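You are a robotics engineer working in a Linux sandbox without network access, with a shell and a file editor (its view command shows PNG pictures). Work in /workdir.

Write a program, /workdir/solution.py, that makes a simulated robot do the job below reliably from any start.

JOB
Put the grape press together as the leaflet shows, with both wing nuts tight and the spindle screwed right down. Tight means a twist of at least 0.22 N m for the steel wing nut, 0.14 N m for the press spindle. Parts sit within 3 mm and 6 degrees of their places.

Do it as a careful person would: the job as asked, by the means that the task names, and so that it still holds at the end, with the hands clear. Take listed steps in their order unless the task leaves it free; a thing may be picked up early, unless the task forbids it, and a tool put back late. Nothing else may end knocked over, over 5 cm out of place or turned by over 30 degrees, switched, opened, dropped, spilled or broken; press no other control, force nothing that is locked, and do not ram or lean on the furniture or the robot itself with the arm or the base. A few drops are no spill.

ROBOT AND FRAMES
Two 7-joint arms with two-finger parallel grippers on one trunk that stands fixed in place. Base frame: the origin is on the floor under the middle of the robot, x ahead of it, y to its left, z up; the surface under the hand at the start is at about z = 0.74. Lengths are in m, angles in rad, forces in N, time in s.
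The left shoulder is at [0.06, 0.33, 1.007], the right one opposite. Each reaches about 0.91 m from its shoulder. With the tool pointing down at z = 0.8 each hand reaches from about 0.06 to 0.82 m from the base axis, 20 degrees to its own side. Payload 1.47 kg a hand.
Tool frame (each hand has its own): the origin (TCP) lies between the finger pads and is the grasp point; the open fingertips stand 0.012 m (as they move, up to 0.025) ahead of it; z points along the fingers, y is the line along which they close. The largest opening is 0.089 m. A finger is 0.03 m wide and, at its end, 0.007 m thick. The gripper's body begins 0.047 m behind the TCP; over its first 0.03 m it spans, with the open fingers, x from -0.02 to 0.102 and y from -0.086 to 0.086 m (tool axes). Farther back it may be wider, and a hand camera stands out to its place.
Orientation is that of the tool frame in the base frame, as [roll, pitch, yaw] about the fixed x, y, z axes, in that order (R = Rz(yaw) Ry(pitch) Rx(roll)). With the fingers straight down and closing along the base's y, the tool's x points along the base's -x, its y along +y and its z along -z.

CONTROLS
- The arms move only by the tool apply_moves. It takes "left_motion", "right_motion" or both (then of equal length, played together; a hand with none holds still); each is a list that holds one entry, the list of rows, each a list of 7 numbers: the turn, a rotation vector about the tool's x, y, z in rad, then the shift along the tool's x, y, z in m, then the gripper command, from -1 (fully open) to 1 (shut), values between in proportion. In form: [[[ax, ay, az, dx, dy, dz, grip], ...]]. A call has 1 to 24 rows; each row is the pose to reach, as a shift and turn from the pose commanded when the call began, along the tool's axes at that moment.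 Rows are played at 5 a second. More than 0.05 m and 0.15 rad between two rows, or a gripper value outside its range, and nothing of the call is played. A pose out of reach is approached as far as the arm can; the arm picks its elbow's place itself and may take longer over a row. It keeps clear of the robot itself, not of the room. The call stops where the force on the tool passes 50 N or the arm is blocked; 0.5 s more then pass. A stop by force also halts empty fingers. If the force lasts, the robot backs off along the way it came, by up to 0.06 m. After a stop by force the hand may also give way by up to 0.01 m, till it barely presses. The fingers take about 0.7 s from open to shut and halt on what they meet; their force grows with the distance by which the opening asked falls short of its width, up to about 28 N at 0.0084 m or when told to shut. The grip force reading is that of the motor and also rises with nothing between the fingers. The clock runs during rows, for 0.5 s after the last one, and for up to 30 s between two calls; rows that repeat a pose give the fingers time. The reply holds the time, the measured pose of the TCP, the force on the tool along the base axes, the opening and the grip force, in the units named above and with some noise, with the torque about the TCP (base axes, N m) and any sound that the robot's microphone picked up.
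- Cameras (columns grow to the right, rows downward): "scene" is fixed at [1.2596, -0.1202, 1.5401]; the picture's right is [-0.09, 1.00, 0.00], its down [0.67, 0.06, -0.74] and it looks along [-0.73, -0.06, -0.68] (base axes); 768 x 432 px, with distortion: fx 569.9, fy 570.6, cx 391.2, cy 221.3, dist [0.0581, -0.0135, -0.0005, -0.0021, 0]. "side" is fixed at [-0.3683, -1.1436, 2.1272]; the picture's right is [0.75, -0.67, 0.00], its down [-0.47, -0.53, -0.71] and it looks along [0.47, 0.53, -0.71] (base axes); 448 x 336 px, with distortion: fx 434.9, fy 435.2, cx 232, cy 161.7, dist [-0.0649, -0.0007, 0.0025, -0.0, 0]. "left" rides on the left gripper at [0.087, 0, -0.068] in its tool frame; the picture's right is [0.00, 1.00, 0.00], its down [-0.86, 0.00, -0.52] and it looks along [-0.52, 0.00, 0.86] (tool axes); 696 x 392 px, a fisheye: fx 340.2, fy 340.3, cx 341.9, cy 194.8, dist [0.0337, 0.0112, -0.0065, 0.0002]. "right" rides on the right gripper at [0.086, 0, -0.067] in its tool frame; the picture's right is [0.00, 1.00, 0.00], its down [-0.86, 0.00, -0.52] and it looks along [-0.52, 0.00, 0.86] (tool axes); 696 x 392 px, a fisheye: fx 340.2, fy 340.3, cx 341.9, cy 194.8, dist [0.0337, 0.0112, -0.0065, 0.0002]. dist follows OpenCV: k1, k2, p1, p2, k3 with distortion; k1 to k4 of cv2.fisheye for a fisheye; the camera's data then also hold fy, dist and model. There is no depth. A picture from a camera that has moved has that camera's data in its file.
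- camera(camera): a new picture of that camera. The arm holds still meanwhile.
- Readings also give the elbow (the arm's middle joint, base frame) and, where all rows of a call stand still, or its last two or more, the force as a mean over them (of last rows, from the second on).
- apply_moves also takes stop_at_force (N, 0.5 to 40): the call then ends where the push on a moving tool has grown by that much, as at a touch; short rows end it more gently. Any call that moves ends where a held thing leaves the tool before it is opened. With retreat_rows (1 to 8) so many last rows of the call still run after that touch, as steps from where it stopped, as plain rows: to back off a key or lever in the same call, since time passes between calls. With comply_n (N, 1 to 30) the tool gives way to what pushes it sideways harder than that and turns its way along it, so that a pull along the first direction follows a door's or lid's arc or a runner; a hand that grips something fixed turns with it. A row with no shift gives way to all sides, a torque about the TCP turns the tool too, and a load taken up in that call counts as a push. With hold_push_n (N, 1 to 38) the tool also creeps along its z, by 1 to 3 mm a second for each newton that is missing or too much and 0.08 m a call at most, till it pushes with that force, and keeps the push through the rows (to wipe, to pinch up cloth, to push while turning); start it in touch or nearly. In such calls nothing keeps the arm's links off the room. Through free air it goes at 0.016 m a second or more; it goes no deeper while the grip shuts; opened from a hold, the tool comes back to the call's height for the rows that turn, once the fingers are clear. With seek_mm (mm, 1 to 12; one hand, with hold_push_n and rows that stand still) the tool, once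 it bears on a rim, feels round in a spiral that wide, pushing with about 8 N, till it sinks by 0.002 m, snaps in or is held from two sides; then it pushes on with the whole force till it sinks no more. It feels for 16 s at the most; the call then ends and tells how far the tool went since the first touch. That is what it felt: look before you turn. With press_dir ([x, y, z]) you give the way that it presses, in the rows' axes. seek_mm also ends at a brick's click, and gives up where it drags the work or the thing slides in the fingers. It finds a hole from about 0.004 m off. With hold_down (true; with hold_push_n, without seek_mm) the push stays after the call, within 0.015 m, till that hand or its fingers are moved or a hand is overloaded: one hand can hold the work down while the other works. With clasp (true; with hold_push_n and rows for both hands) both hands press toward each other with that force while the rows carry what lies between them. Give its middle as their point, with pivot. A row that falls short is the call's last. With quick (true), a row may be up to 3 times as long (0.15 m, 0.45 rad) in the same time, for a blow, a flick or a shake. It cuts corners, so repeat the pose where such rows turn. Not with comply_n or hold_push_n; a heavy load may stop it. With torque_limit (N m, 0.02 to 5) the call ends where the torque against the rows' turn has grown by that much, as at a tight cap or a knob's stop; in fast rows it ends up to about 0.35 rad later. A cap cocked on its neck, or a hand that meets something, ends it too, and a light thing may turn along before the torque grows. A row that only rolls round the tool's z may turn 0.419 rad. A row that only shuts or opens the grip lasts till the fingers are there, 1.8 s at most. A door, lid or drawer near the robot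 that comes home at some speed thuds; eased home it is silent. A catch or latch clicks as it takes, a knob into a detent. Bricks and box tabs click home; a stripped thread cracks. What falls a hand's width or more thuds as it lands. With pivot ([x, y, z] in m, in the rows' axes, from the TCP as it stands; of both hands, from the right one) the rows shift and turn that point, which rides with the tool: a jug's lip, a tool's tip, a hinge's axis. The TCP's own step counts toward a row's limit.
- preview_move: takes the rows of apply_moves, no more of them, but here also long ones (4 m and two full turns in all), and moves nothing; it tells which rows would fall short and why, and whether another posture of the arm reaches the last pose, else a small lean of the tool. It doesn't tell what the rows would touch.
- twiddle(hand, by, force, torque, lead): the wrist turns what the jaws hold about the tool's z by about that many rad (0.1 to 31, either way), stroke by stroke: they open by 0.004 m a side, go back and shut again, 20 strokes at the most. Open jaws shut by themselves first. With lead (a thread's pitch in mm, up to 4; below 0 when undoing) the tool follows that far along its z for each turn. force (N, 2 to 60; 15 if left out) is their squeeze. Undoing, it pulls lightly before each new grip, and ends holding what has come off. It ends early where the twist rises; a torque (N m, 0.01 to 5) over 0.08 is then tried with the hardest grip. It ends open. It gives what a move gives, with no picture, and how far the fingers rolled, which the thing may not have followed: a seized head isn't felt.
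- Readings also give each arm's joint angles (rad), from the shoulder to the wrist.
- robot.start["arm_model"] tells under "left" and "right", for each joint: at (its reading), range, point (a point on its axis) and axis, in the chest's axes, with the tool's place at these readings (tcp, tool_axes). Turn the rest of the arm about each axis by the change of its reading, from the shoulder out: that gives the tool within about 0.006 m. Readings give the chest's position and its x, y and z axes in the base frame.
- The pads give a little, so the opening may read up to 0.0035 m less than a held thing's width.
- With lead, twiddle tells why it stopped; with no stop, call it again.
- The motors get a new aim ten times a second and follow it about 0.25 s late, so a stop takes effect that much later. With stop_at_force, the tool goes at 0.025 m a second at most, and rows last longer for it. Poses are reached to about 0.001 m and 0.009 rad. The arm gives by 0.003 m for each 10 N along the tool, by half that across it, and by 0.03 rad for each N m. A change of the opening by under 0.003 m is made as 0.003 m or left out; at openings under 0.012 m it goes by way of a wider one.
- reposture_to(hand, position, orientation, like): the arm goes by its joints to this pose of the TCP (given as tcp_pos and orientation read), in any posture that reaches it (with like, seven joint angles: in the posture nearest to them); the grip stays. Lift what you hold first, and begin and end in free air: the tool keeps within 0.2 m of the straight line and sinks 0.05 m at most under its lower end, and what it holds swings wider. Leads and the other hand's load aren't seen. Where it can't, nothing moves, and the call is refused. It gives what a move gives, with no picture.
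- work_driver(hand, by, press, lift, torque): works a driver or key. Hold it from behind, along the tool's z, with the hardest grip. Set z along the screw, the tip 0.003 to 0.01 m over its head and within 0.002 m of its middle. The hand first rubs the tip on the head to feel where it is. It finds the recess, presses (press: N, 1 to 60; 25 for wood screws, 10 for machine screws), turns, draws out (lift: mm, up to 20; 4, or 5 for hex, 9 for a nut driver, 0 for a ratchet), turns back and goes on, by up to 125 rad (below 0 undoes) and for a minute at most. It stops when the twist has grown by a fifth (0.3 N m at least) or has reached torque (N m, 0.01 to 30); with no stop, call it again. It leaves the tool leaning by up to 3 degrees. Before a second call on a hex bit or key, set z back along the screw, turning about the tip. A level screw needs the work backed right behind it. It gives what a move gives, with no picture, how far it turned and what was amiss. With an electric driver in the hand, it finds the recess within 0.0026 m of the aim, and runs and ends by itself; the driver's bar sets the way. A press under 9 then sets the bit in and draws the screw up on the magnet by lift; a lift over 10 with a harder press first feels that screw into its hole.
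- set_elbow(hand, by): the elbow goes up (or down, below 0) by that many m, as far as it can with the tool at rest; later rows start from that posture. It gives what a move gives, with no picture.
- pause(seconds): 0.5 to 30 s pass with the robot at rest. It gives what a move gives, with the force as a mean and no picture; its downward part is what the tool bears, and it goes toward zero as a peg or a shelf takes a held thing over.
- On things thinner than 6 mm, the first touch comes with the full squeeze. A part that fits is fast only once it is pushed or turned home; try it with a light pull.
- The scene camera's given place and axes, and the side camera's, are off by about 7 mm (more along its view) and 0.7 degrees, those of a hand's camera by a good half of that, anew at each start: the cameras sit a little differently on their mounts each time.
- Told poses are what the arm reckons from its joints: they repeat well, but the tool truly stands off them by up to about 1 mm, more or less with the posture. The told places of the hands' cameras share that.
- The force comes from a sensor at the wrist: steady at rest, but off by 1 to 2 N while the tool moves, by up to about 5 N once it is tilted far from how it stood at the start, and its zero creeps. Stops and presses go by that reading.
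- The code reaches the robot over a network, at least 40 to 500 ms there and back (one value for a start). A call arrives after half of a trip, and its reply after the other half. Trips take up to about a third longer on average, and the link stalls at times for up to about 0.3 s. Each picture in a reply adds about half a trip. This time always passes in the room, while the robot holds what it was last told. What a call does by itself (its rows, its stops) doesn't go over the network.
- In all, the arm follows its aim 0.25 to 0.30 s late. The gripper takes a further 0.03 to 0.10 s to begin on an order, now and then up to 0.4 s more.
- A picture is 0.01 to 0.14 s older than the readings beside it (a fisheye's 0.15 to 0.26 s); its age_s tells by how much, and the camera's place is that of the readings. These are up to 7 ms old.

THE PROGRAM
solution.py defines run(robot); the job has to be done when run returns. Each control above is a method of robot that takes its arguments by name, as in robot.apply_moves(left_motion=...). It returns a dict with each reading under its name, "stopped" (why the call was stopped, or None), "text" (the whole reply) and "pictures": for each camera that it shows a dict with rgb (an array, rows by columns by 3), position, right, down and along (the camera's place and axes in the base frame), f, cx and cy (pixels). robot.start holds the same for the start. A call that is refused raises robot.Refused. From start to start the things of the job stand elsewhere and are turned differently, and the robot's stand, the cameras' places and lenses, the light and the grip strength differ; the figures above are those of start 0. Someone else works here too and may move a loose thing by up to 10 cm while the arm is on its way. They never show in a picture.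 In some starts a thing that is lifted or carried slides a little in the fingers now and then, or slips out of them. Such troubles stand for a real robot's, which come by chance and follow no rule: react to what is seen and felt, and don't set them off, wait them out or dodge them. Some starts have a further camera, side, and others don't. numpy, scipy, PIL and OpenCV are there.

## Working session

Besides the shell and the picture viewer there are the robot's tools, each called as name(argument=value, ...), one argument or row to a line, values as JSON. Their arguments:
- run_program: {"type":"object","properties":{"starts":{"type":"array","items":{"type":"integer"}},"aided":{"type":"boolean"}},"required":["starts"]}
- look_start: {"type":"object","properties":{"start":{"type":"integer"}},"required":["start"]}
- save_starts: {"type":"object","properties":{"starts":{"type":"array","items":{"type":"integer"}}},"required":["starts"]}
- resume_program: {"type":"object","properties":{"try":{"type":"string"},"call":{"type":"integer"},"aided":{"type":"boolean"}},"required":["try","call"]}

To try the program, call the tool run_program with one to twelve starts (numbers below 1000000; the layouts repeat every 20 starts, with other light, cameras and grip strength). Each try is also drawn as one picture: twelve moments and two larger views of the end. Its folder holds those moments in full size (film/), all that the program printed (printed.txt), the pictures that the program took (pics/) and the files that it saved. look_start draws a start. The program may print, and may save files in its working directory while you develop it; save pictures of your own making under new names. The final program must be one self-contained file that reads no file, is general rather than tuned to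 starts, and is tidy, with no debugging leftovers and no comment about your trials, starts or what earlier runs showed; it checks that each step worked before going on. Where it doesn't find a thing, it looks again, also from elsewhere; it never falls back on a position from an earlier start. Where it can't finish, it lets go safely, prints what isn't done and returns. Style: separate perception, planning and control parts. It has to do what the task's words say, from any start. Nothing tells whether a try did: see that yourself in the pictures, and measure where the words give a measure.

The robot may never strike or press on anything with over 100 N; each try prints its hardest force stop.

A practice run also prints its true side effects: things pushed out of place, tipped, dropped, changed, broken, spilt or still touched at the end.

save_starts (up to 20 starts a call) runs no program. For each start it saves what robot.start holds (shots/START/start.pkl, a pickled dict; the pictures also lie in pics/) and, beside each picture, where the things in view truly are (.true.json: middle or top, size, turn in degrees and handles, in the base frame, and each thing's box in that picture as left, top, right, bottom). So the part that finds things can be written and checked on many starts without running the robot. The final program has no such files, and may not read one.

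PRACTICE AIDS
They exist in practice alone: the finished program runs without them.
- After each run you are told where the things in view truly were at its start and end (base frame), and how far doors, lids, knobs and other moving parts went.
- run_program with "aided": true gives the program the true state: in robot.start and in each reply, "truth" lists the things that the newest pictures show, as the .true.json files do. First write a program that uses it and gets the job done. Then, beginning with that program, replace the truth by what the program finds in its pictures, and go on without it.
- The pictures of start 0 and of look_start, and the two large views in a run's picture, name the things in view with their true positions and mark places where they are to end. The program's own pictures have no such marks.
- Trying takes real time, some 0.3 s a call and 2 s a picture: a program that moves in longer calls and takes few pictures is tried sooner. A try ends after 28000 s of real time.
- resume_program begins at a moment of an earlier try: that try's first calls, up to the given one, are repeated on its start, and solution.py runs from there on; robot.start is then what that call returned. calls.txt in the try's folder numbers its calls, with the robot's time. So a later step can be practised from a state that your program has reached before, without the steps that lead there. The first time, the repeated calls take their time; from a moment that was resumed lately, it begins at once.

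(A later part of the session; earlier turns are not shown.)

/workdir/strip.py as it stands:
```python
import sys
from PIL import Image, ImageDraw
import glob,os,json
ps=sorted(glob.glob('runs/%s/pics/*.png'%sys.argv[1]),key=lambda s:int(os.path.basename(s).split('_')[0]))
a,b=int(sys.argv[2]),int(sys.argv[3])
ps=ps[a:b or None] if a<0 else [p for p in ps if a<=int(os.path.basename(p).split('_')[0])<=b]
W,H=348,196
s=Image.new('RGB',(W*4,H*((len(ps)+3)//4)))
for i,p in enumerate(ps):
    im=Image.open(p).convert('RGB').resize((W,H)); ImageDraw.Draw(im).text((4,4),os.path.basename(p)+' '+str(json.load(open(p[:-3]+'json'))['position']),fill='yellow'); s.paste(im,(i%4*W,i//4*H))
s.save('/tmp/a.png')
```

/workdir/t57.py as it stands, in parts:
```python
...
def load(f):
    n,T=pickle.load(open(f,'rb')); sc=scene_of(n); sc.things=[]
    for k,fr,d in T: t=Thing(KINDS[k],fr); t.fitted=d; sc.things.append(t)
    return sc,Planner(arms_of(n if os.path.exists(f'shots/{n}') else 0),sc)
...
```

View /tmp/a.png

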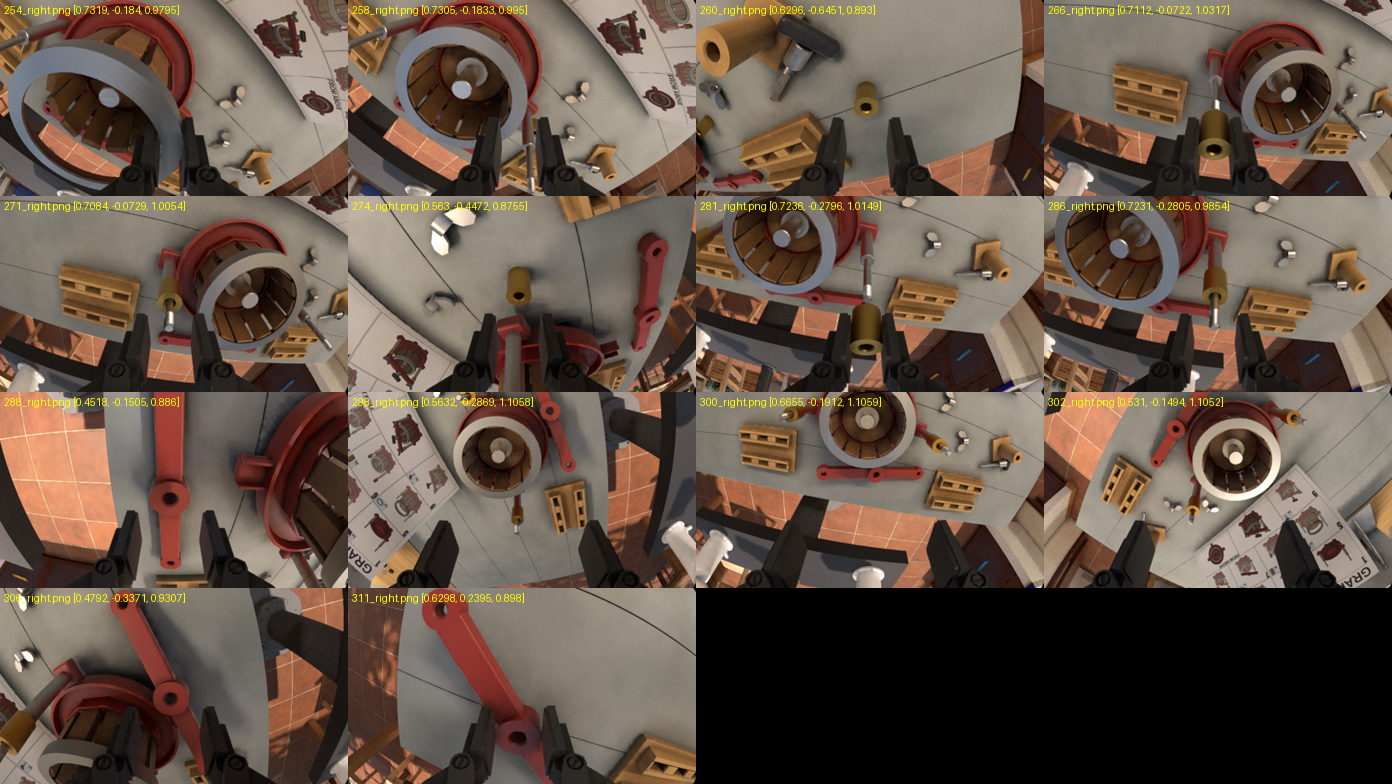

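```bash
cd /workdir && nproc && cat src/p4a_kinematics.py && sed -n 240,270p src/p3d_finder.py && sed -n 1,114p src/p3d_finder.py && grep -n "WORKPLACE" src/*.py | head -3; ls v/*.pkl | tr '\n' ' '; ls -d runs/03[3-8]*/states.pkl | tr '\n' ' '
```

```text
2


# ======================================================================================================================
# Planning: what the arms reach
# ======================================================================================================================

def facing(position, heading, lean=0.0):
    """A tool pose with the fingers down and the camera looking along heading; lean swings the fingers that way."""
    return pose(position, turned(Z * heading) @ turned(-Y * lean) @ np.diag([-1.0, 1.0, -1.0]))


def heading_of(tool):
    return math.atan2(-tool[0, 1], tool[1, 1])


class Kinematics:
    """An arm's joints, from the model that the robot gives."""

    def __init__(self, model, chest):
        self.at = np.array(model["at"], float)
        self.range = np.array(model["range"], float)
        self.points = carry(chest, model["point"])
        self.axes = unit(np.array(model["axis"], float) @ chest[:3, :3].T)
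        self.tool = chest @ pose(model["tcp"], np.array(model["tool_axes"], float).T)
        self.shoulder = self.points[0]
        self.sense = float(np.sign(self.axes[0, 2]))
        self.length = float(np.sum(np.linalg.norm(np.diff(self.points[[1, 3, 5]], axis=0), axis=1)))
        wrist = carry(inverse(self.tool), self.points[5])
        self.hand_length, self.wrist_offset = -wrist[2], math.hypot(wrist[0], wrist[1])

    def slack(self, tool):
        """How far the arm is from being stretched out at this pose."""
        shoulder = carry(inverse(tool), self.shoulder)
        return self.length - math.hypot(math.hypot(shoulder[0], shoulder[1]) - self.wrist_offset, shoulder[2] + self.hand_length)

    def forward(self, joints):
        """The tool's pose, and each joint's point and axis."""
        frame, points, axes = np.eye(4), np.zeros((7, 3)), np.zeros((7, 3))
        for index, rotation in enumerate(Rotation.from_rotvec(self.axes * (joints - self.at)[:, None]).as_matrix()):
            point = self.points[index]
            points[index], axes[index] = carry(frame, point), frame[:3, :3] @ self.axes[index]
            frame = frame @ pose(point - rotation @ point, rotation)
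        return frame @ self.tool, points, axes

    def solve(self, tool):
        """Joint angles that reach the pose with the elbow up, or None."""
        out = tool[:3, 3] - 0.25 * tool[:3, 2] - self.shoulder
        joints = np.array([self.sense * math.atan2(out[1], out[0]), 0.1, 0, 1.7, 0, 1.4, 0])
        start = self.forward(joints)[0]
        joints[6] = self.sense * wrap(heading_of(start) - heading_of(tool))
        free = [0, 1, 3, 4, 5, 6]
        for _ in range(25):
            frame, points, axes = self.forward(joints)
            miss = np.r_[tool[:3, 3] - frame[:3, 3], 0.3 * rotation_vector(tool[:3, :3] @ frame[:3, :3].T)]
            if np.linalg.norm(miss) < 3e-4:
                joints[6] = wrap(joints[6])
                return joints
            slopes = np.c_[np.cross(axes, frame[:3, 3] - points), 0.3 * axes][free].T
            step = slopes.T @ np.linalg.solve(slopes @ slopes.T + 1e-4 * np.eye(6), miss)
            joints[free] += step * min(1.0, 0.6 / np.abs(step).max())
        return None

    def roll(self, joints):
        """How far the last joint is turned about the tool's z."""
        return self.sense * joints[6]

    def cramped(self, joints):
        return min(np.min(joints - self.range[:, 0]), np.min(self.range[:, 1] - joints)) < 0.2

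    def drawn_in(self, tool, bend=0.0):
        """The pose, drawn toward the shoulder as far as the arm needs."""
        way = turned(Z * bend) @ unit((self.shoulder - tool[:3, 3]) * (1, 1, 0))
        for _ in range(12):
            lack = 0.008 - self.slack(tool)
            if lack < 0.001:
                break
            tool = pose(way * lack) @ tool
        return tool

    def bearing(self, point):
        return math.atan2(point[1] - self.shoulder[1], point[0] - self.shoulder[0])

    def swing(self, start, goal):
        """Poses from start to goal, in half rows, turning whichever way round the wrist allows."""
        states = []
        for frame in (start, goal):
            tilt = unit(np.cross(-Z, frame[:3, 2])) * math.acos(np.clip(-frame[2, 2], -1, 1))
            bearing = self.bearing(frame[:3, 3] - self.hand_length * frame[:3, 2])
            heading = bearing + math.pi + wrap(heading_of(turned(-tilt) @ frame[:3, :3]) - bearing - math.pi)
            states.append(np.r_[frame[:3, 3], tilt, heading])
        change = states[1] - states[0]
        rows = max(1, math.ceil(max(np.linalg.norm(change[:3]) / 0.04, np.linalg.norm(change[3:]) / 0.135)))
        return [pose(state[:3], turned(state[3:6])) @ facing((0, 0, 0), state[6]) for state in np.linspace(*states, 2 * rows + 1)]
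    starts = [thing.frame, *slots] + [frame for _, frame in ranked(rated)[:2]]
    tumbled = finder.tumbled(kind, area, 8) + [finder.polish(kind, frame, 0.004, TUMBLED) for frame in starts]
    if height > LOW and best(tumbled)[0] < SURE:
        tumbled += finder.tumbled(kind, area, 6, (LOW, height))
    return likeliest(kind, rated, [(rating * (1 if finder.scene.bears(kind, frame) else 0.75), frame) for rating, frame in tumbled])


def find_lost(scene, views, kind):
    """Poses at which a lost thing may be, the likeliest first. The table's far parts count less: their edges mislead."""
    rated = [(rating * (1 if scene.on_ground(carry(frame, kind.middle), -0.06) else 0.7), frame)
             for rating, frame in Finder(scene, views).at_rest(kind, WORKPLACE, 6)]
    return [frame for rating, frame in ranked(rated)[:3] if rating > 0.8 * FAINT]


def rim_share(view, layer, solids):
    """What share of the solids' rim lies where a layer of the view is set."""
    points, _, inward = visible_edges(solids, view.eye, 0.001, view.screens)
    return float(np.mean(view.read(layer, view.project(points + 0.002 * inward)[None]) > 0.5)) if len(points) else 0.0


def find_in_hand(view, kind, held):
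    """A held thing's pose in the tool's frame. It may have slid or swung between the pads since it was at held.

    Where the outline of a wooden thing is red inside, it has caught on the edges of the base behind it.
    """
    down, pads = unit(-view.tool[2, :3] * (1, 0, 1)), shift(z=0.018)
    slides = [down * slide + held[:3, 2] * (1, 0, 1) * along
              for along in ((0, -0.003, 0.003) if kind.shiny else (0,)) for slide in (0, 0.003, 0.006)]
    red, rated = hues_of(view.tone)[RED], []
    for slide, swing in itertools.product(slides, (0, -0.05, 0.05, -0.12, 0.12, -0.2, 0.2)):
        start = pose(slide) @ pads @ turn(Y, swing)


RESTING = (0.005, 0.005, 0, 0, 0, 0.1)          # how a pose may be off: shifts and turns about level and upright axes
TUMBLED = (0.005, 0.005, 0.005, 0.15, 0.15, 0.15)
HELD = (0.0003, 0.00002, 0.0005, 0.001, 0.008, 0.01)        # the same between the pads, in the tool's axes
SURE, LIKELY, FAINT = 0.5, 0.34, 0.25           # ratings of a pose
LOW = 0.03                                      # a thing that leans on another mostly reaches down this far
WORKPLACE = np.array([(0.24, -0.74), (0.9, 0.6)])


def ranked(rated):
    return sorted(rated, key=lambda entry: -entry[0])


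def best(rated):
    """The first in rank of some (rating, pose)."""
    return max(rated, key=lambda entry: entry[0], default=(0.0, np.eye(4)))


def likeliest(kind, at_rest, tumbled):
    """The best of some rated poses. A tumbled one that is hardly apart from one at rest speaks for that one."""
    def settled(frame):
        return next((rest for _, rest in at_rest if kind.distance(frame, rest) < 0.008 and kind.shiny), frame)

    return best(at_rest + [(rating, settled(frame)) for rating, frame in tumbled])


def around(point, reach):
    return point[:2] + np.array([[-reach], [reach]])


def level_grid(area, step, height):
    """Points that part an area, given by two corners, into squares no wider than step; and half a square's width."""
    counts = np.ceil((area[1] - area[0]) / step - 1e-6).astype(int)
    widths = (area[1] - area[0]) / counts
    return np.array([(*(area[0] + widths * (np.array(index) + 0.5)), height) for index in np.ndindex(*counts)]), widths.max() / 2


class Finder:
    """Searches some views for things that are not yet in the scene."""

    def __init__(self, scene, views):
        self.scene = scene
        self.clues = [Clues(view, scene.things) for view in views]

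    def enter(self, things):
        self.scene.things += things
        for entry in self.clues:
            entry.explain(things)

    def propose(self, kind, area, cell, rotations, count, rises=(0.0, 0.0)):
        """The likeliest poses in an area, at different places, neither inside known things nor up in the air."""
        found, kept = [], []
        centres, half = level_grid(area, 42 * cell, TABLE)
        for centre in centres:
            clues = best_clues(self.clues, level_grid(around(centre, half), half / 2, TABLE + 0.02 + np.mean(rises))[0], 6)
            found += match(kind, clues, centre, half, cell, rotations, rises) if clues else []
        for _, frame in ranked(found)[:300]:
            if len(kept) < count and all(np.abs(carry(frame, kind.bounds) - carry(other, kind.bounds)).max() > 5 * cell for other in kept):
                kept += [frame] if self.scene.overlap(kind, frame)[0] > -2 * cell and not self.scene.clashes(kind, frame) else []
        return kept

    def rate(self, kind, frame):
        """How well the views bear a pose out: about 0.5 or more for a true one that they show."""
        rates = np.array([entry.rate(kind, frame) for entry in best_clues(self.clues, carry(frame, kind.core), 6)] + [(0, 0, 0)])
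        if not rates[:, 0].any():
            return 0.0
        edges, hue = np.average(rates[:, 1:], 0, rates[:, 0])
        return float(edges * min(1.0, 0.4 + hue))

    def settle(self, kind, frame, clues, doubt):
        frame = self.scene.refine([Thing(kind, frame)], [entry.view for entry in clues], doubt, (4, 3, 2, 1.5))[0][0]
        return 0.0 if self.scene.clashes(kind, frame) else self.rate(kind, frame), frame

    def polish(self, kind, frame, cell, doubt):
        """The best pose close to a rough one, and its rating."""
        clues, middle = best_clues(self.clues, carry(frame, kind.core), 6), carry(frame, kind.middle)
        if not clues:
            return 0.0, frame
        if kind.symmetry > 4 and abs(frame[2, 2]) > 0.99:
            doubt = (*doubt[:5], 0)
        step, rise = min(cell / kind.radius, 0.15), middle[2] - carry(resting(kind, frame[:3, :3]), kind.middle)[2]
        turns = itertools.product(*[(-step, 0, step) if spread else (0,) for spread in doubt[3:]])
        rises = np.maximum((rise - 2 * cell, rise + 2 * cell), 0) if doubt[2] else (rise, rise)
        frame = best(match(kind, clues, middle, 4 * cell, cell / 2, [turned(np.array(by)) @ frame[:3, :3] for by in turns], rises))[1]
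        return self.settle(kind, frame, clues, doubt)

    def at_rest(self, kind, area, count=4, rotations=None):
        """Rated poses on the table, the best first."""
        cell = min(0.0025 + 0.02 * kind.radius, 0.006)
        frames = self.propose(kind, area, cell, rotations or kind.resting_turns(min(1.6 * cell / kind.radius, 0.3)), count)
        return ranked(self.polish(kind, frame, cell, RESTING) for frame in frames)

    def tumbled(self, kind, area, count, rises=(0.0, LOW)):
        """Rated poses of any sort, between two heights over the table, the best first."""
        cell = 0.003 + 0.03 * kind.radius
        frames = self.propose(kind, area, cell, kind.all_turns(2.5 * cell), count, rises)
        return ranked(self.polish(kind, frame, cell, TUMBLED) for frame in frames)

    def on_axis(self, kind, frame, low, high, any_turn):
        """The rated pose of an upright thing that stands between low and high over frame, perhaps turned about its axis."""
        clues, height = best_clues(self.clues, carry(frame, kind.core), 6), frame[2, 3] - TABLE
        if not clues:
            return 0.0, frame
        rotations = kind.resting_turns(0.08, [UPRIGHT]) if any_turn else [turned(Z * yaw_of(frame))]
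        frame = best(match(kind, clues, frame[:3, 3], 0, 0.0012, rotations, (height + low, height + high)))[1]
        return self.settle(kind, frame, clues, (0.0005, 0.0005, 0.002, 0.005, 0.005, 0.05))

    def anywhere(self, kind, area, enough=SURE):
        """The best rated pose in an area: at rest on the table, or else leaning on something close to such a pose."""
        rated = self.at_rest(kind, area)
        doubtful = rated[:2] if kind.grips and (kind.shiny or best(rated)[0] < enough) else []
        return likeliest(kind, rated, [entry for _, frame in doubtful
                                       for entry in self.tumbled(kind, around(carry(frame, kind.middle), 0.035), 3)])
src/p3d_finder.py:8:WORKPLACE = np.array([(0.24, -0.74), (0.9, 0.6)])
src/p3d_finder.py:166:    for frame in finder.propose(BASE, WORKPLACE, 0.006, BASE.resting_turns(0.08), 3):
src/p3d_finder.py:187:            rating, frame = finder.anywhere(kind, WORKPLACE, LIKELY)
v/cal0.pkl v/cal1.pkl v/cal10.pkl v/cal11.pkl v/cal2.pkl v/cal3.pkl v/cal4.pkl v/cal5.pkl v/cal6.pkl v/cal7.pkl v/cal8.pkl v/cal9.pkl v/cases.pkl v/none_hoo1_0.pkl v/none_hoo1_1.pkl v/none_yok1_0.pkl v/none_yok1_1.pkl v/none_yok1_2.pkl v/none_yok1_3.pkl v/none_yok1_4.pkl v/none_yok2_0.pkl v/none_yok2_1.pkl v/none_yok2_2.pkl v/none_yok2_3.pkl v/none_yok2_4.pkl v/scene0.pkl v/scene1.pkl v/scene10.pkl v/scene11.pkl v/scene2.pkl v/scene3.pkl v/scene4.pkl v/scene5.pkl v/scene6.pkl v/scene7.pkl v/scene8.pkl v/scene9.pkl runs/033_start43/states.pkl runs/033_start45/states.pkl runs/033_start48/states.pkl runs/033_start52/states.pkl runs/033_start56/states.pkl runs/033_start58/states.pkl runs/038_start218/states.pkl runs/038_start219/states.pkl runs/038_start222/states.pkl runs/038_start226/states.pkl runs/038_start232/states.pkl runs/038_start237/states.pkl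 
```

```bash
cd /workdir && ls runs/039_start243/pics/*.png | wc -l; python3 - <<'E'
import glob,os,json
ps=sorted(glob.glob('runs/039_start243/pics/*.png'),key=lambda s:int(os.path.basename(s).split('_')[0]))
for p in ps[95:175]:
    print(os.path.basename(p)[:-4], [round(x,2) for x in json.load(open(p[:-3]+'json'))['position']],end='; ')
E
```

```text
450
361_right [0.61, -0.09, 1.04]; 365_right [0.61, -0.09, 1.06]; 367_right [0.61, -0.09, 1.06]; 468_right [0.6, -0.14, 1.06]; 473_left [0.56, 0.55, 1.11]; 475_left [0.56, 0.33, 1.11]; 477_left [0.56, 0.11, 1.11]; 479_left [0.72, -0.0, 1.12]; 481_left [0.75, 0.2, 1.11]; 483_left [0.75, 0.42, 1.11]; 485_left [0.56, 0.29, 1.11]; 487_left [0.56, 0.07, 1.11]; 489_left [0.56, -0.15, 1.11]; 493_right [0.56, -0.67, 1.11]; 495_right [0.56, -0.45, 1.11]; 497_right [0.56, -0.23, 1.11]; 499_right [0.75, -0.1, 1.11]; 501_right [0.75, -0.32, 1.11]; 504_right [0.75, -0.54, 1.11]; 506_right [0.56, -0.41, 1.11]; 508_right [0.56, -0.19, 1.11]; 510_right [0.56, 0.03, 1.11]; 513_right [0.52, -0.51, 0.99]; 515_right [0.65, -0.47, 0.99]; 517_right [0.55, -0.38, 0.99]; 523_left [0.66, 0.65, 1.11]; 525_left [0.66, 0.43, 1.11]; 527_left [0.66, 0.21, 1.11]; 529_left [0.78, 0.11, 1.13]; 531_left [0.8, 0.3, 1.13]; 533_left [0.8, 0.51, 1.13]; 535_left [0.66, 0.39, 1.11]; 537_left [0.66, 0.17, 1.11]; 539_left [0.64, -0.04, 1.12]; 543_right [0.66, -0.57, 1.11]; 545_right [0.66, -0.35, 1.11]; 547_right [0.64, -0.14, 1.11]; 549_right [0.77, -0.04, 1.14]; 551_right [0.8, -0.23, 1.13]; 553_right [0.8, -0.43, 1.13]; 555_right [0.66, -0.31, 1.11]; 558_right [0.66, -0.09, 1.11]; 560_right [0.61, 0.1, 1.13]; 563_right [0.52, -0.51, 0.99]; 565_right [0.65, -0.47, 0.99]; 567_right [0.55, -0.37, 0.99]; 572_left [0.46, 0.45, 1.11]; 574_left [0.46, 0.23, 1.11];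 576_left [0.46, 0.01, 1.11]; 579_left [0.64, -0.11, 1.12]; 581_left [0.65, 0.1, 1.11]; 585_left [0.65, 0.32, 1.11]; 587_left [0.46, 0.19, 1.11]; 589_left [0.46, -0.03, 1.11]; 591_left [0.46, -0.25, 1.11]; 595_right [0.46, -0.77, 1.11]; 597_right [0.46, -0.55, 1.11]; 599_right [0.46, -0.33, 1.11]; 601_right [0.65, -0.2, 1.11]; 603_right [0.65, -0.42, 1.11]; 605_right [0.65, -0.64, 1.11]; 607_right [0.46, -0.51, 1.11]; 609_right [0.46, -0.29, 1.11]; 611_right [0.46, -0.07, 1.11]; 615_right [0.52, -0.51, 0.99]; 617_right [0.65, -0.47, 0.98]; 619_right [0.55, -0.37, 0.99]; 623_left [0.73, 0.33, 0.98]; 625_left [0.84, 0.42, 0.99]; 627_left [0.72, 0.47, 0.98]; 630_left [0.73, 0.33, 0.98]; 632_left [0.85, 0.41, 0.99]; 634_left [0.72, 0.47, 0.98]; 638_left [0.78, 0.32, 0.95]; 640_left [0.89, 0.41, 1.0]; 642_left [0.76, 0.46, 0.95]; 645_left [0.56, 0.55, 1.11]; 647_left [0.56, 0.33, 1.11]; 649_left [0.56, 0.11, 1.11]; 651_left [0.72, 0.0, 1.12]; 
```

View /workdir/runs/039_start243/film.png

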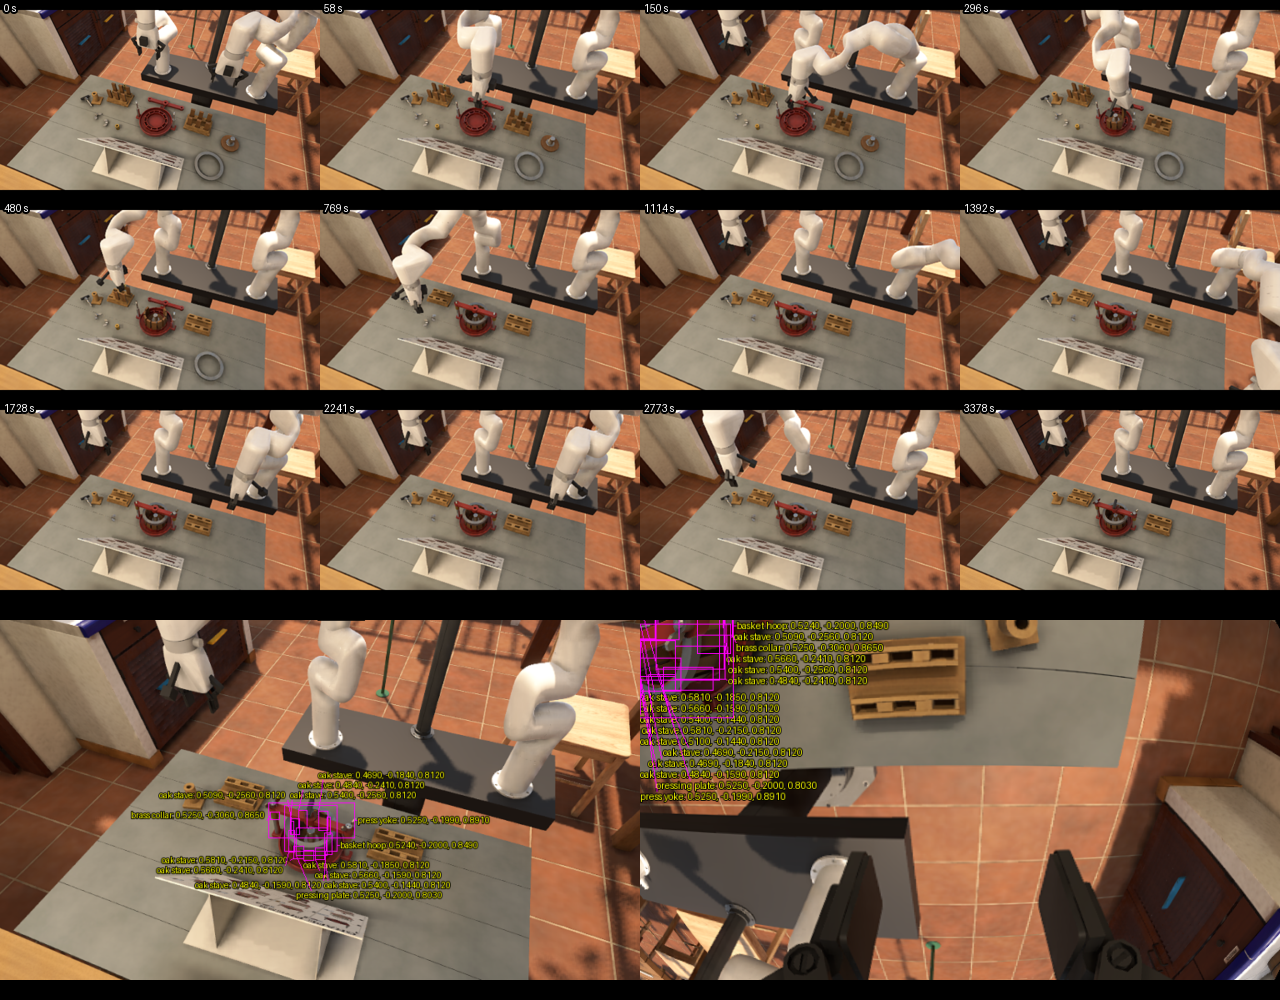

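```bash
cd /workdir && python3 - <<'E'
import glob,os,json
from PIL import Image, ImageDraw
ps=sorted(glob.glob('runs/039_start243/pics/*.png'),key=lambda s:int(os.path.basename(s).split('_')[0]))
sel=[p for p in ps if json.load(open(p[:-3]+'json'))['position'][2]<1.02 and json.load(open(p[:-3]+'json'))['position'][1]<-0.3 and int(os.path.basename(p).split('_')[0])>290]
print([ (os.path.basename(p)[:-10],[round(x,2) for x in json.load(open(p[:-3]+'json'))['position']]) for p in sel[:22]])
print([os.path.basename(p)[:-10] for p in sel])
W,H=696,392
pick=[p for p in sel if int(os.path.basename(p).split('_')[0]) in (513,515,517)]+sel[-0:0]
s=Image.new('RGB',(W*2,H*2))
for i,p in enumerate(pick): s.paste(Image.open(p).convert('RGB'),(i%2*W,i//2*H))
s.save('/tmp/b.png')
E
python3 strip.py 039_start243 280 470; cat src/p3b_search.py
```

```text
[('314', [0.53, -0.59, 0.99]), ('316', [0.67, -0.58, 0.99]), ('318', [0.58, -0.47, 0.99]), ('322', [0.59, -0.55, 0.93]), ('330', [0.52, -0.52, 0.98]), ('332', [0.65, -0.48, 0.99]), ('334', [0.55, -0.38, 0.99]), ('338', [0.56, -0.53, 0.98]), ('340', [0.7, -0.49, 0.99]), ('342', [0.6, -0.4, 0.99]), ('344', [0.62, -0.47, 0.93]), ('513', [0.52, -0.51, 0.99]), ('515', [0.65, -0.47, 0.99]), ('517', [0.55, -0.38, 0.99]), ('563', [0.52, -0.51, 0.99]), ('565', [0.65, -0.47, 0.99]), ('567', [0.55, -0.37, 0.99]), ('615', [0.52, -0.51, 0.99]), ('617', [0.65, -0.47, 0.98]), ('619', [0.55, -0.37, 0.99]), ('685', [0.52, -0.51, 0.98]), ('687', [0.65, -0.47, 0.99])]
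['314', '316', '318', '322', '330', '332', '334', '338', '340', '342', '344', '513', '515', '517', '563', '565', '567', '615', '617', '619', '685', '687', '689', '692', '694', '696', '756', '758', '760', '807', '810', '812', '877', '879', '881', '885', '887', '889', '940', '942', '944', '954', '956', '958', '1016', '1018', '1020', '1078', '1080', '1082', '1127', '1129', '1131', '1177', '1179', '1181', '1247', '1249', '1251', '1254', '1387', '1389', '1391', '1393', '1401', '1403', '1405', '1407']


# ======================================================================================================================
# Perception: searching the pictures for a thing
# ======================================================================================================================

BINS = 8                    # edges are sorted by their direction
UNKNOWN = 0.3               # what a point counts for that a picture cannot tell about


def disc(radius):
    return cv2.getStructuringElement(cv2.MORPH_ELLIPSE, (2 * radius + 1,) * 2)


def direction_bins(view, points, along):
    pixels = view.project(np.stack([points, points + 1e-4 * along]))
    way = pixels[1] - pixels[0]
    return pixels[0], np.round(np.arctan2(way[:, 1], way[:, 0]) * BINS / math.pi).astype(int) % BINS


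def thin_edges(tone):
    """For each pixel, the strength of the edge that runs through it, and that edge's direction."""
    bright = tone.mean(-1, keepdims=True)
    layers = np.concatenate([bright, 1.7 * (tone - bright)], -1)
    dx, dy = (cv2.Sobel(layers, cv2.CV_32F, *order, scale=0.25) for order in ((1, 0), (0, 1)))
    xx, yy, xy = (np.sum(a * b, -1) for a, b in ((dx, dx), (dy, dy), (dx, dy)))
    contrast, across = np.sqrt((xx + yy + np.hypot(xx - yy, 2 * xy)) / 2), np.arctan2(2 * xy, xx - yy) / 2
    grid = np.moveaxis(np.indices(contrast.shape)[::-1], 0, -1)
    step = np.stack([np.cos(across), np.sin(across)], -1)
    ridge = (contrast >= View.read(contrast, grid + step)) & (contrast >= View.read(contrast, grid - step))
    noise = 2 * np.percentile(contrast, 30)
    return ridge * np.clip((contrast - noise) / (contrast + 0.06), 0, 1), across + math.pi / 2


def hues_of(tone):
    """For each hue, how much each pixel has of it."""
    red, green, blue = np.moveaxis(cv2.GaussianBlur(tone, (0, 0), 1), -1, 0)
    ruddy = np.clip((red - 1.5 * green + 0.5 * blue - 0.2) / 0.2, 0, 1)
    tinted = np.clip((red - blue - 0.3) / 0.25, 0, 1)
    return np.array([1 - tinted, tinted * (1 - ruddy), tinted * ruddy])


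class Clues:
    """What a view shows beyond the known things: edges by direction, hues, and how far it sees freely."""

    def __init__(self, view, things=()):
        self.view, self.spreads = view, {}
        self.depth = np.full(view.size[::-1], 9.0, np.float32)
        self.cover(np.concatenate([solid.skin(0.003) for solid in view.screens]), 0.003)
        self.depth[~view.inside(np.moveaxis(np.indices(self.depth.shape)[::-1], 0, -1))] = 0
        strength, direction = thin_edges(view.tone)
        self.edges = np.array([100 * strength * np.maximum(np.cos(2 * (direction - index * math.pi / BINS)), 0)
                               for index in range(BINS)], np.uint8)
        self.hues = (100 * hues_of(view.tone)).astype(np.uint8)
        self.explain(things)

    def explain(self, things):
        """Takes note of what the things hide, and of the edges that are theirs."""
        view = self.view
        things = [thing for thing in things if view.inside(view.project(carry(thing.frame, few(thing.kind.skin, 40)))).any()]
        for thing in things:
            self.cover(carry(thing.frame, thing.kind.skin), thing.kind.step)
        explained = np.zeros_like(self.edges)
        for thing in things:
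            points, along, _ = visible_edges(placed(thing.kind.solids, thing.frame), view.eye, 0.002)
            pixels, bins = direction_bins(view, points, along)
            seen = self.sees(points, pixels, 0.012)
            explained[(bins[seen], *pixels[seen].round().astype(int).T[::-1])] = 1
        for index in range(BINS) if things else ():
            known = cv2.dilate(explained[[index - 1, index, (index + 1) % BINS]].max(0), disc(2)) > 0
            self.edges[index][known] = np.minimum(self.edges[index][known], int(100 * UNKNOWN))
            self.spreads = {}

    def cover(self, points, step):
        """Enters a surface, given by points so far apart, into the depth map."""
        pixels, depth = self.view.project(points), np.linalg.norm(points - self.view.eye, axis=1)
        inside = self.view.inside(pixels, 0)
        if inside.any():
            layer = np.full_like(self.depth, 9.0)
            np.minimum.at(layer, tuple(pixels[inside].round().astype(int).T[::-1]), depth[inside])
            radius = math.ceil(0.6 * step * self.view.focal[0] / np.median(depth[inside]))
            self.depth = np.minimum(self.depth, cv2.erode(layer, np.ones((2 * radius + 1,) * 2, np.uint8)))

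    def indices(self, pixels):
        pixels = np.clip(pixels.round().astype(np.int32), 0, self.view.size - 1)
        return pixels[..., 1] * self.view.size[0] + pixels[..., 0]

    def sees(self, points, pixels, slack=0.006):
        return np.linalg.norm(points - self.view.eye, axis=-1) < self.depth.ravel()[self.indices(pixels)] + slack

    def layers(self, radius):
        """For each pixel, in percent: the edges spread by so many pixels, the hues, and that it is seen."""
        if radius not in self.spreads:
            self.spreads = dict(list(self.spreads.items())[-1:])
            edges = [cv2.blur(cv2.dilate(layer, disc(radius)), (radius // 2 * 2 + 1,) * 2) for layer in self.edges]
            self.spreads[radius] = np.stack([*edges, *self.hues, np.full_like(edges[0], 100)], -1).reshape(-1, BINS + 4)
        return self.spreads[radius]

    def sample(self, points, radius):
        pixels = self.view.project(points)
        values = self.layers(radius)[self.indices(pixels)]
        values[~self.sees(points, pixels)] = [100 * UNKNOWN] * (BINS + 3) + [0]
        return values

    def rate(self, kind, frame):
        """How much of the thing shows, and how well the edges and the hues there bear the pose out."""
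        points, along, _ = visible_edges(placed(kind.solids, frame), self.view.eye, 0.5 * kind.step)
        pixels, bins = direction_bins(self.view, points, along)
        seen = self.sees(points, pixels)
        if seen.sum() <= 0.3 * len(seen):
            return 0.0, 0.0, 0.0
        distance = np.linalg.norm(points.mean(0) - self.view.eye)
        edges = self.layers(2 if distance < 0.2 else 1)[self.indices(pixels[seen]), bins[seen]]
        core = carry(frame, kind.core)
        pixels = self.view.project(core)
        hues = self.hues[kind.hue].ravel()[self.indices(pixels[self.sees(core, pixels)])]
        return seen.mean() / distance ** 2, edges.mean() / 100, hues.sum() / max(100 * len(hues), 1)

    def worth(self, points):
        """How well the view shows these points."""
        return float(np.mean(self.sees(points, self.view.project(points)) / np.linalg.norm(points - self.view.eye, axis=1) ** 2))


def best_clues(clues, points, count):
    ranked = sorted(((entry.worth(points), index) for index, entry in enumerate(clues)), reverse=True)[:count]
    return [clues[index] for worth, index in ranked if worth > 0.25 * ranked[0][0]]


def resting(kind, rotation):
    """The pose, so turned, in which the thing's middle is over the origin and its lowest point on the table."""
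    middle = rotation @ kind.middle
    return pose((-middle[0], -middle[1], TABLE - (kind.skin @ rotation[2]).min()), rotation)


def lowest_point(kind, frame):
    """How high over the table the thing's lowest point is."""
    return float(carry(frame, kind.skin)[:, 2].min()) - TABLE


def match(kind, clues, centre, half, cell, rotations, rises=(0.0, 0.0)):
    """For each rotation, the best pose within half of centre and between the rises over the table, with its score."""
    frames = [shift(*centre[:2], rises[0]) @ resting(kind, rotation) for rotation in rotations]
    span = np.concatenate([carry(frame, kind.bounds[CORNERS, np.arange(3)]) for frame in frames])
    steps = np.array([round(half / cell)] * 2 + [0])
    window = 2 * steps + 1 + (0, 0, round((rises[1] - rises[0]) / cell))
    low = span.min(0) - cell
    shape = np.ceil((span.max(0) - low) / cell).astype(int) + 1 + window
    grid = np.moveaxis(np.indices(shape[::-1], np.int16)[::-1], 0, -1)
    slabs = np.array_split(grid, min(1 + grid.size // 150000, len(grid)))
    volumes = []
    for entry in clues:
        radius = max(1, round(0.75 * cell * entry.view.focal[0] / np.linalg.norm(span.mean(0) - entry.view.eye)))
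        volume = np.concatenate([entry.sample(low + cell * (slab - steps), radius) for slab in slabs])
        volume = np.ascontiguousarray(np.moveaxis(volume, -1, 0))
        volumes.append(np.lib.stride_tricks.sliding_window_view(volume, tuple(window[::-1]), (1, 2, 3)))

    def mean(volume, channels, points):
        cells = np.round((points - low) / cell).astype(int)
        return volume[(channels, *cells.T[::-1])].sum(0, np.uint16) / np.float32(100 * len(points))

    found = []
    for frame in frames:
        score, seen, back, core = 0, 0, inverse(frame), carry(frame, kind.core)
        for entry, volume in zip(clues, volumes):
            points, along = kind.sketch(carry(back, entry.view.eye))
            points = carry(frame, points)
            score = score + 0.7 * mean(volume, direction_bins(entry.view, points, along @ frame[:3, :3].T)[1], points)
            score = score + 0.3 * mean(volume, BINS + kind.hue, core) - UNKNOWN
            seen = seen + mean(volume, BINS + 3, core[::3])
        score = UNKNOWN + score / (seen + 0.6)
        best = np.unravel_index(score.argmax(), score.shape)
        found.append((float(score[best]), pose(cell * (best[::-1] - steps)) @ frame))
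    return found
```

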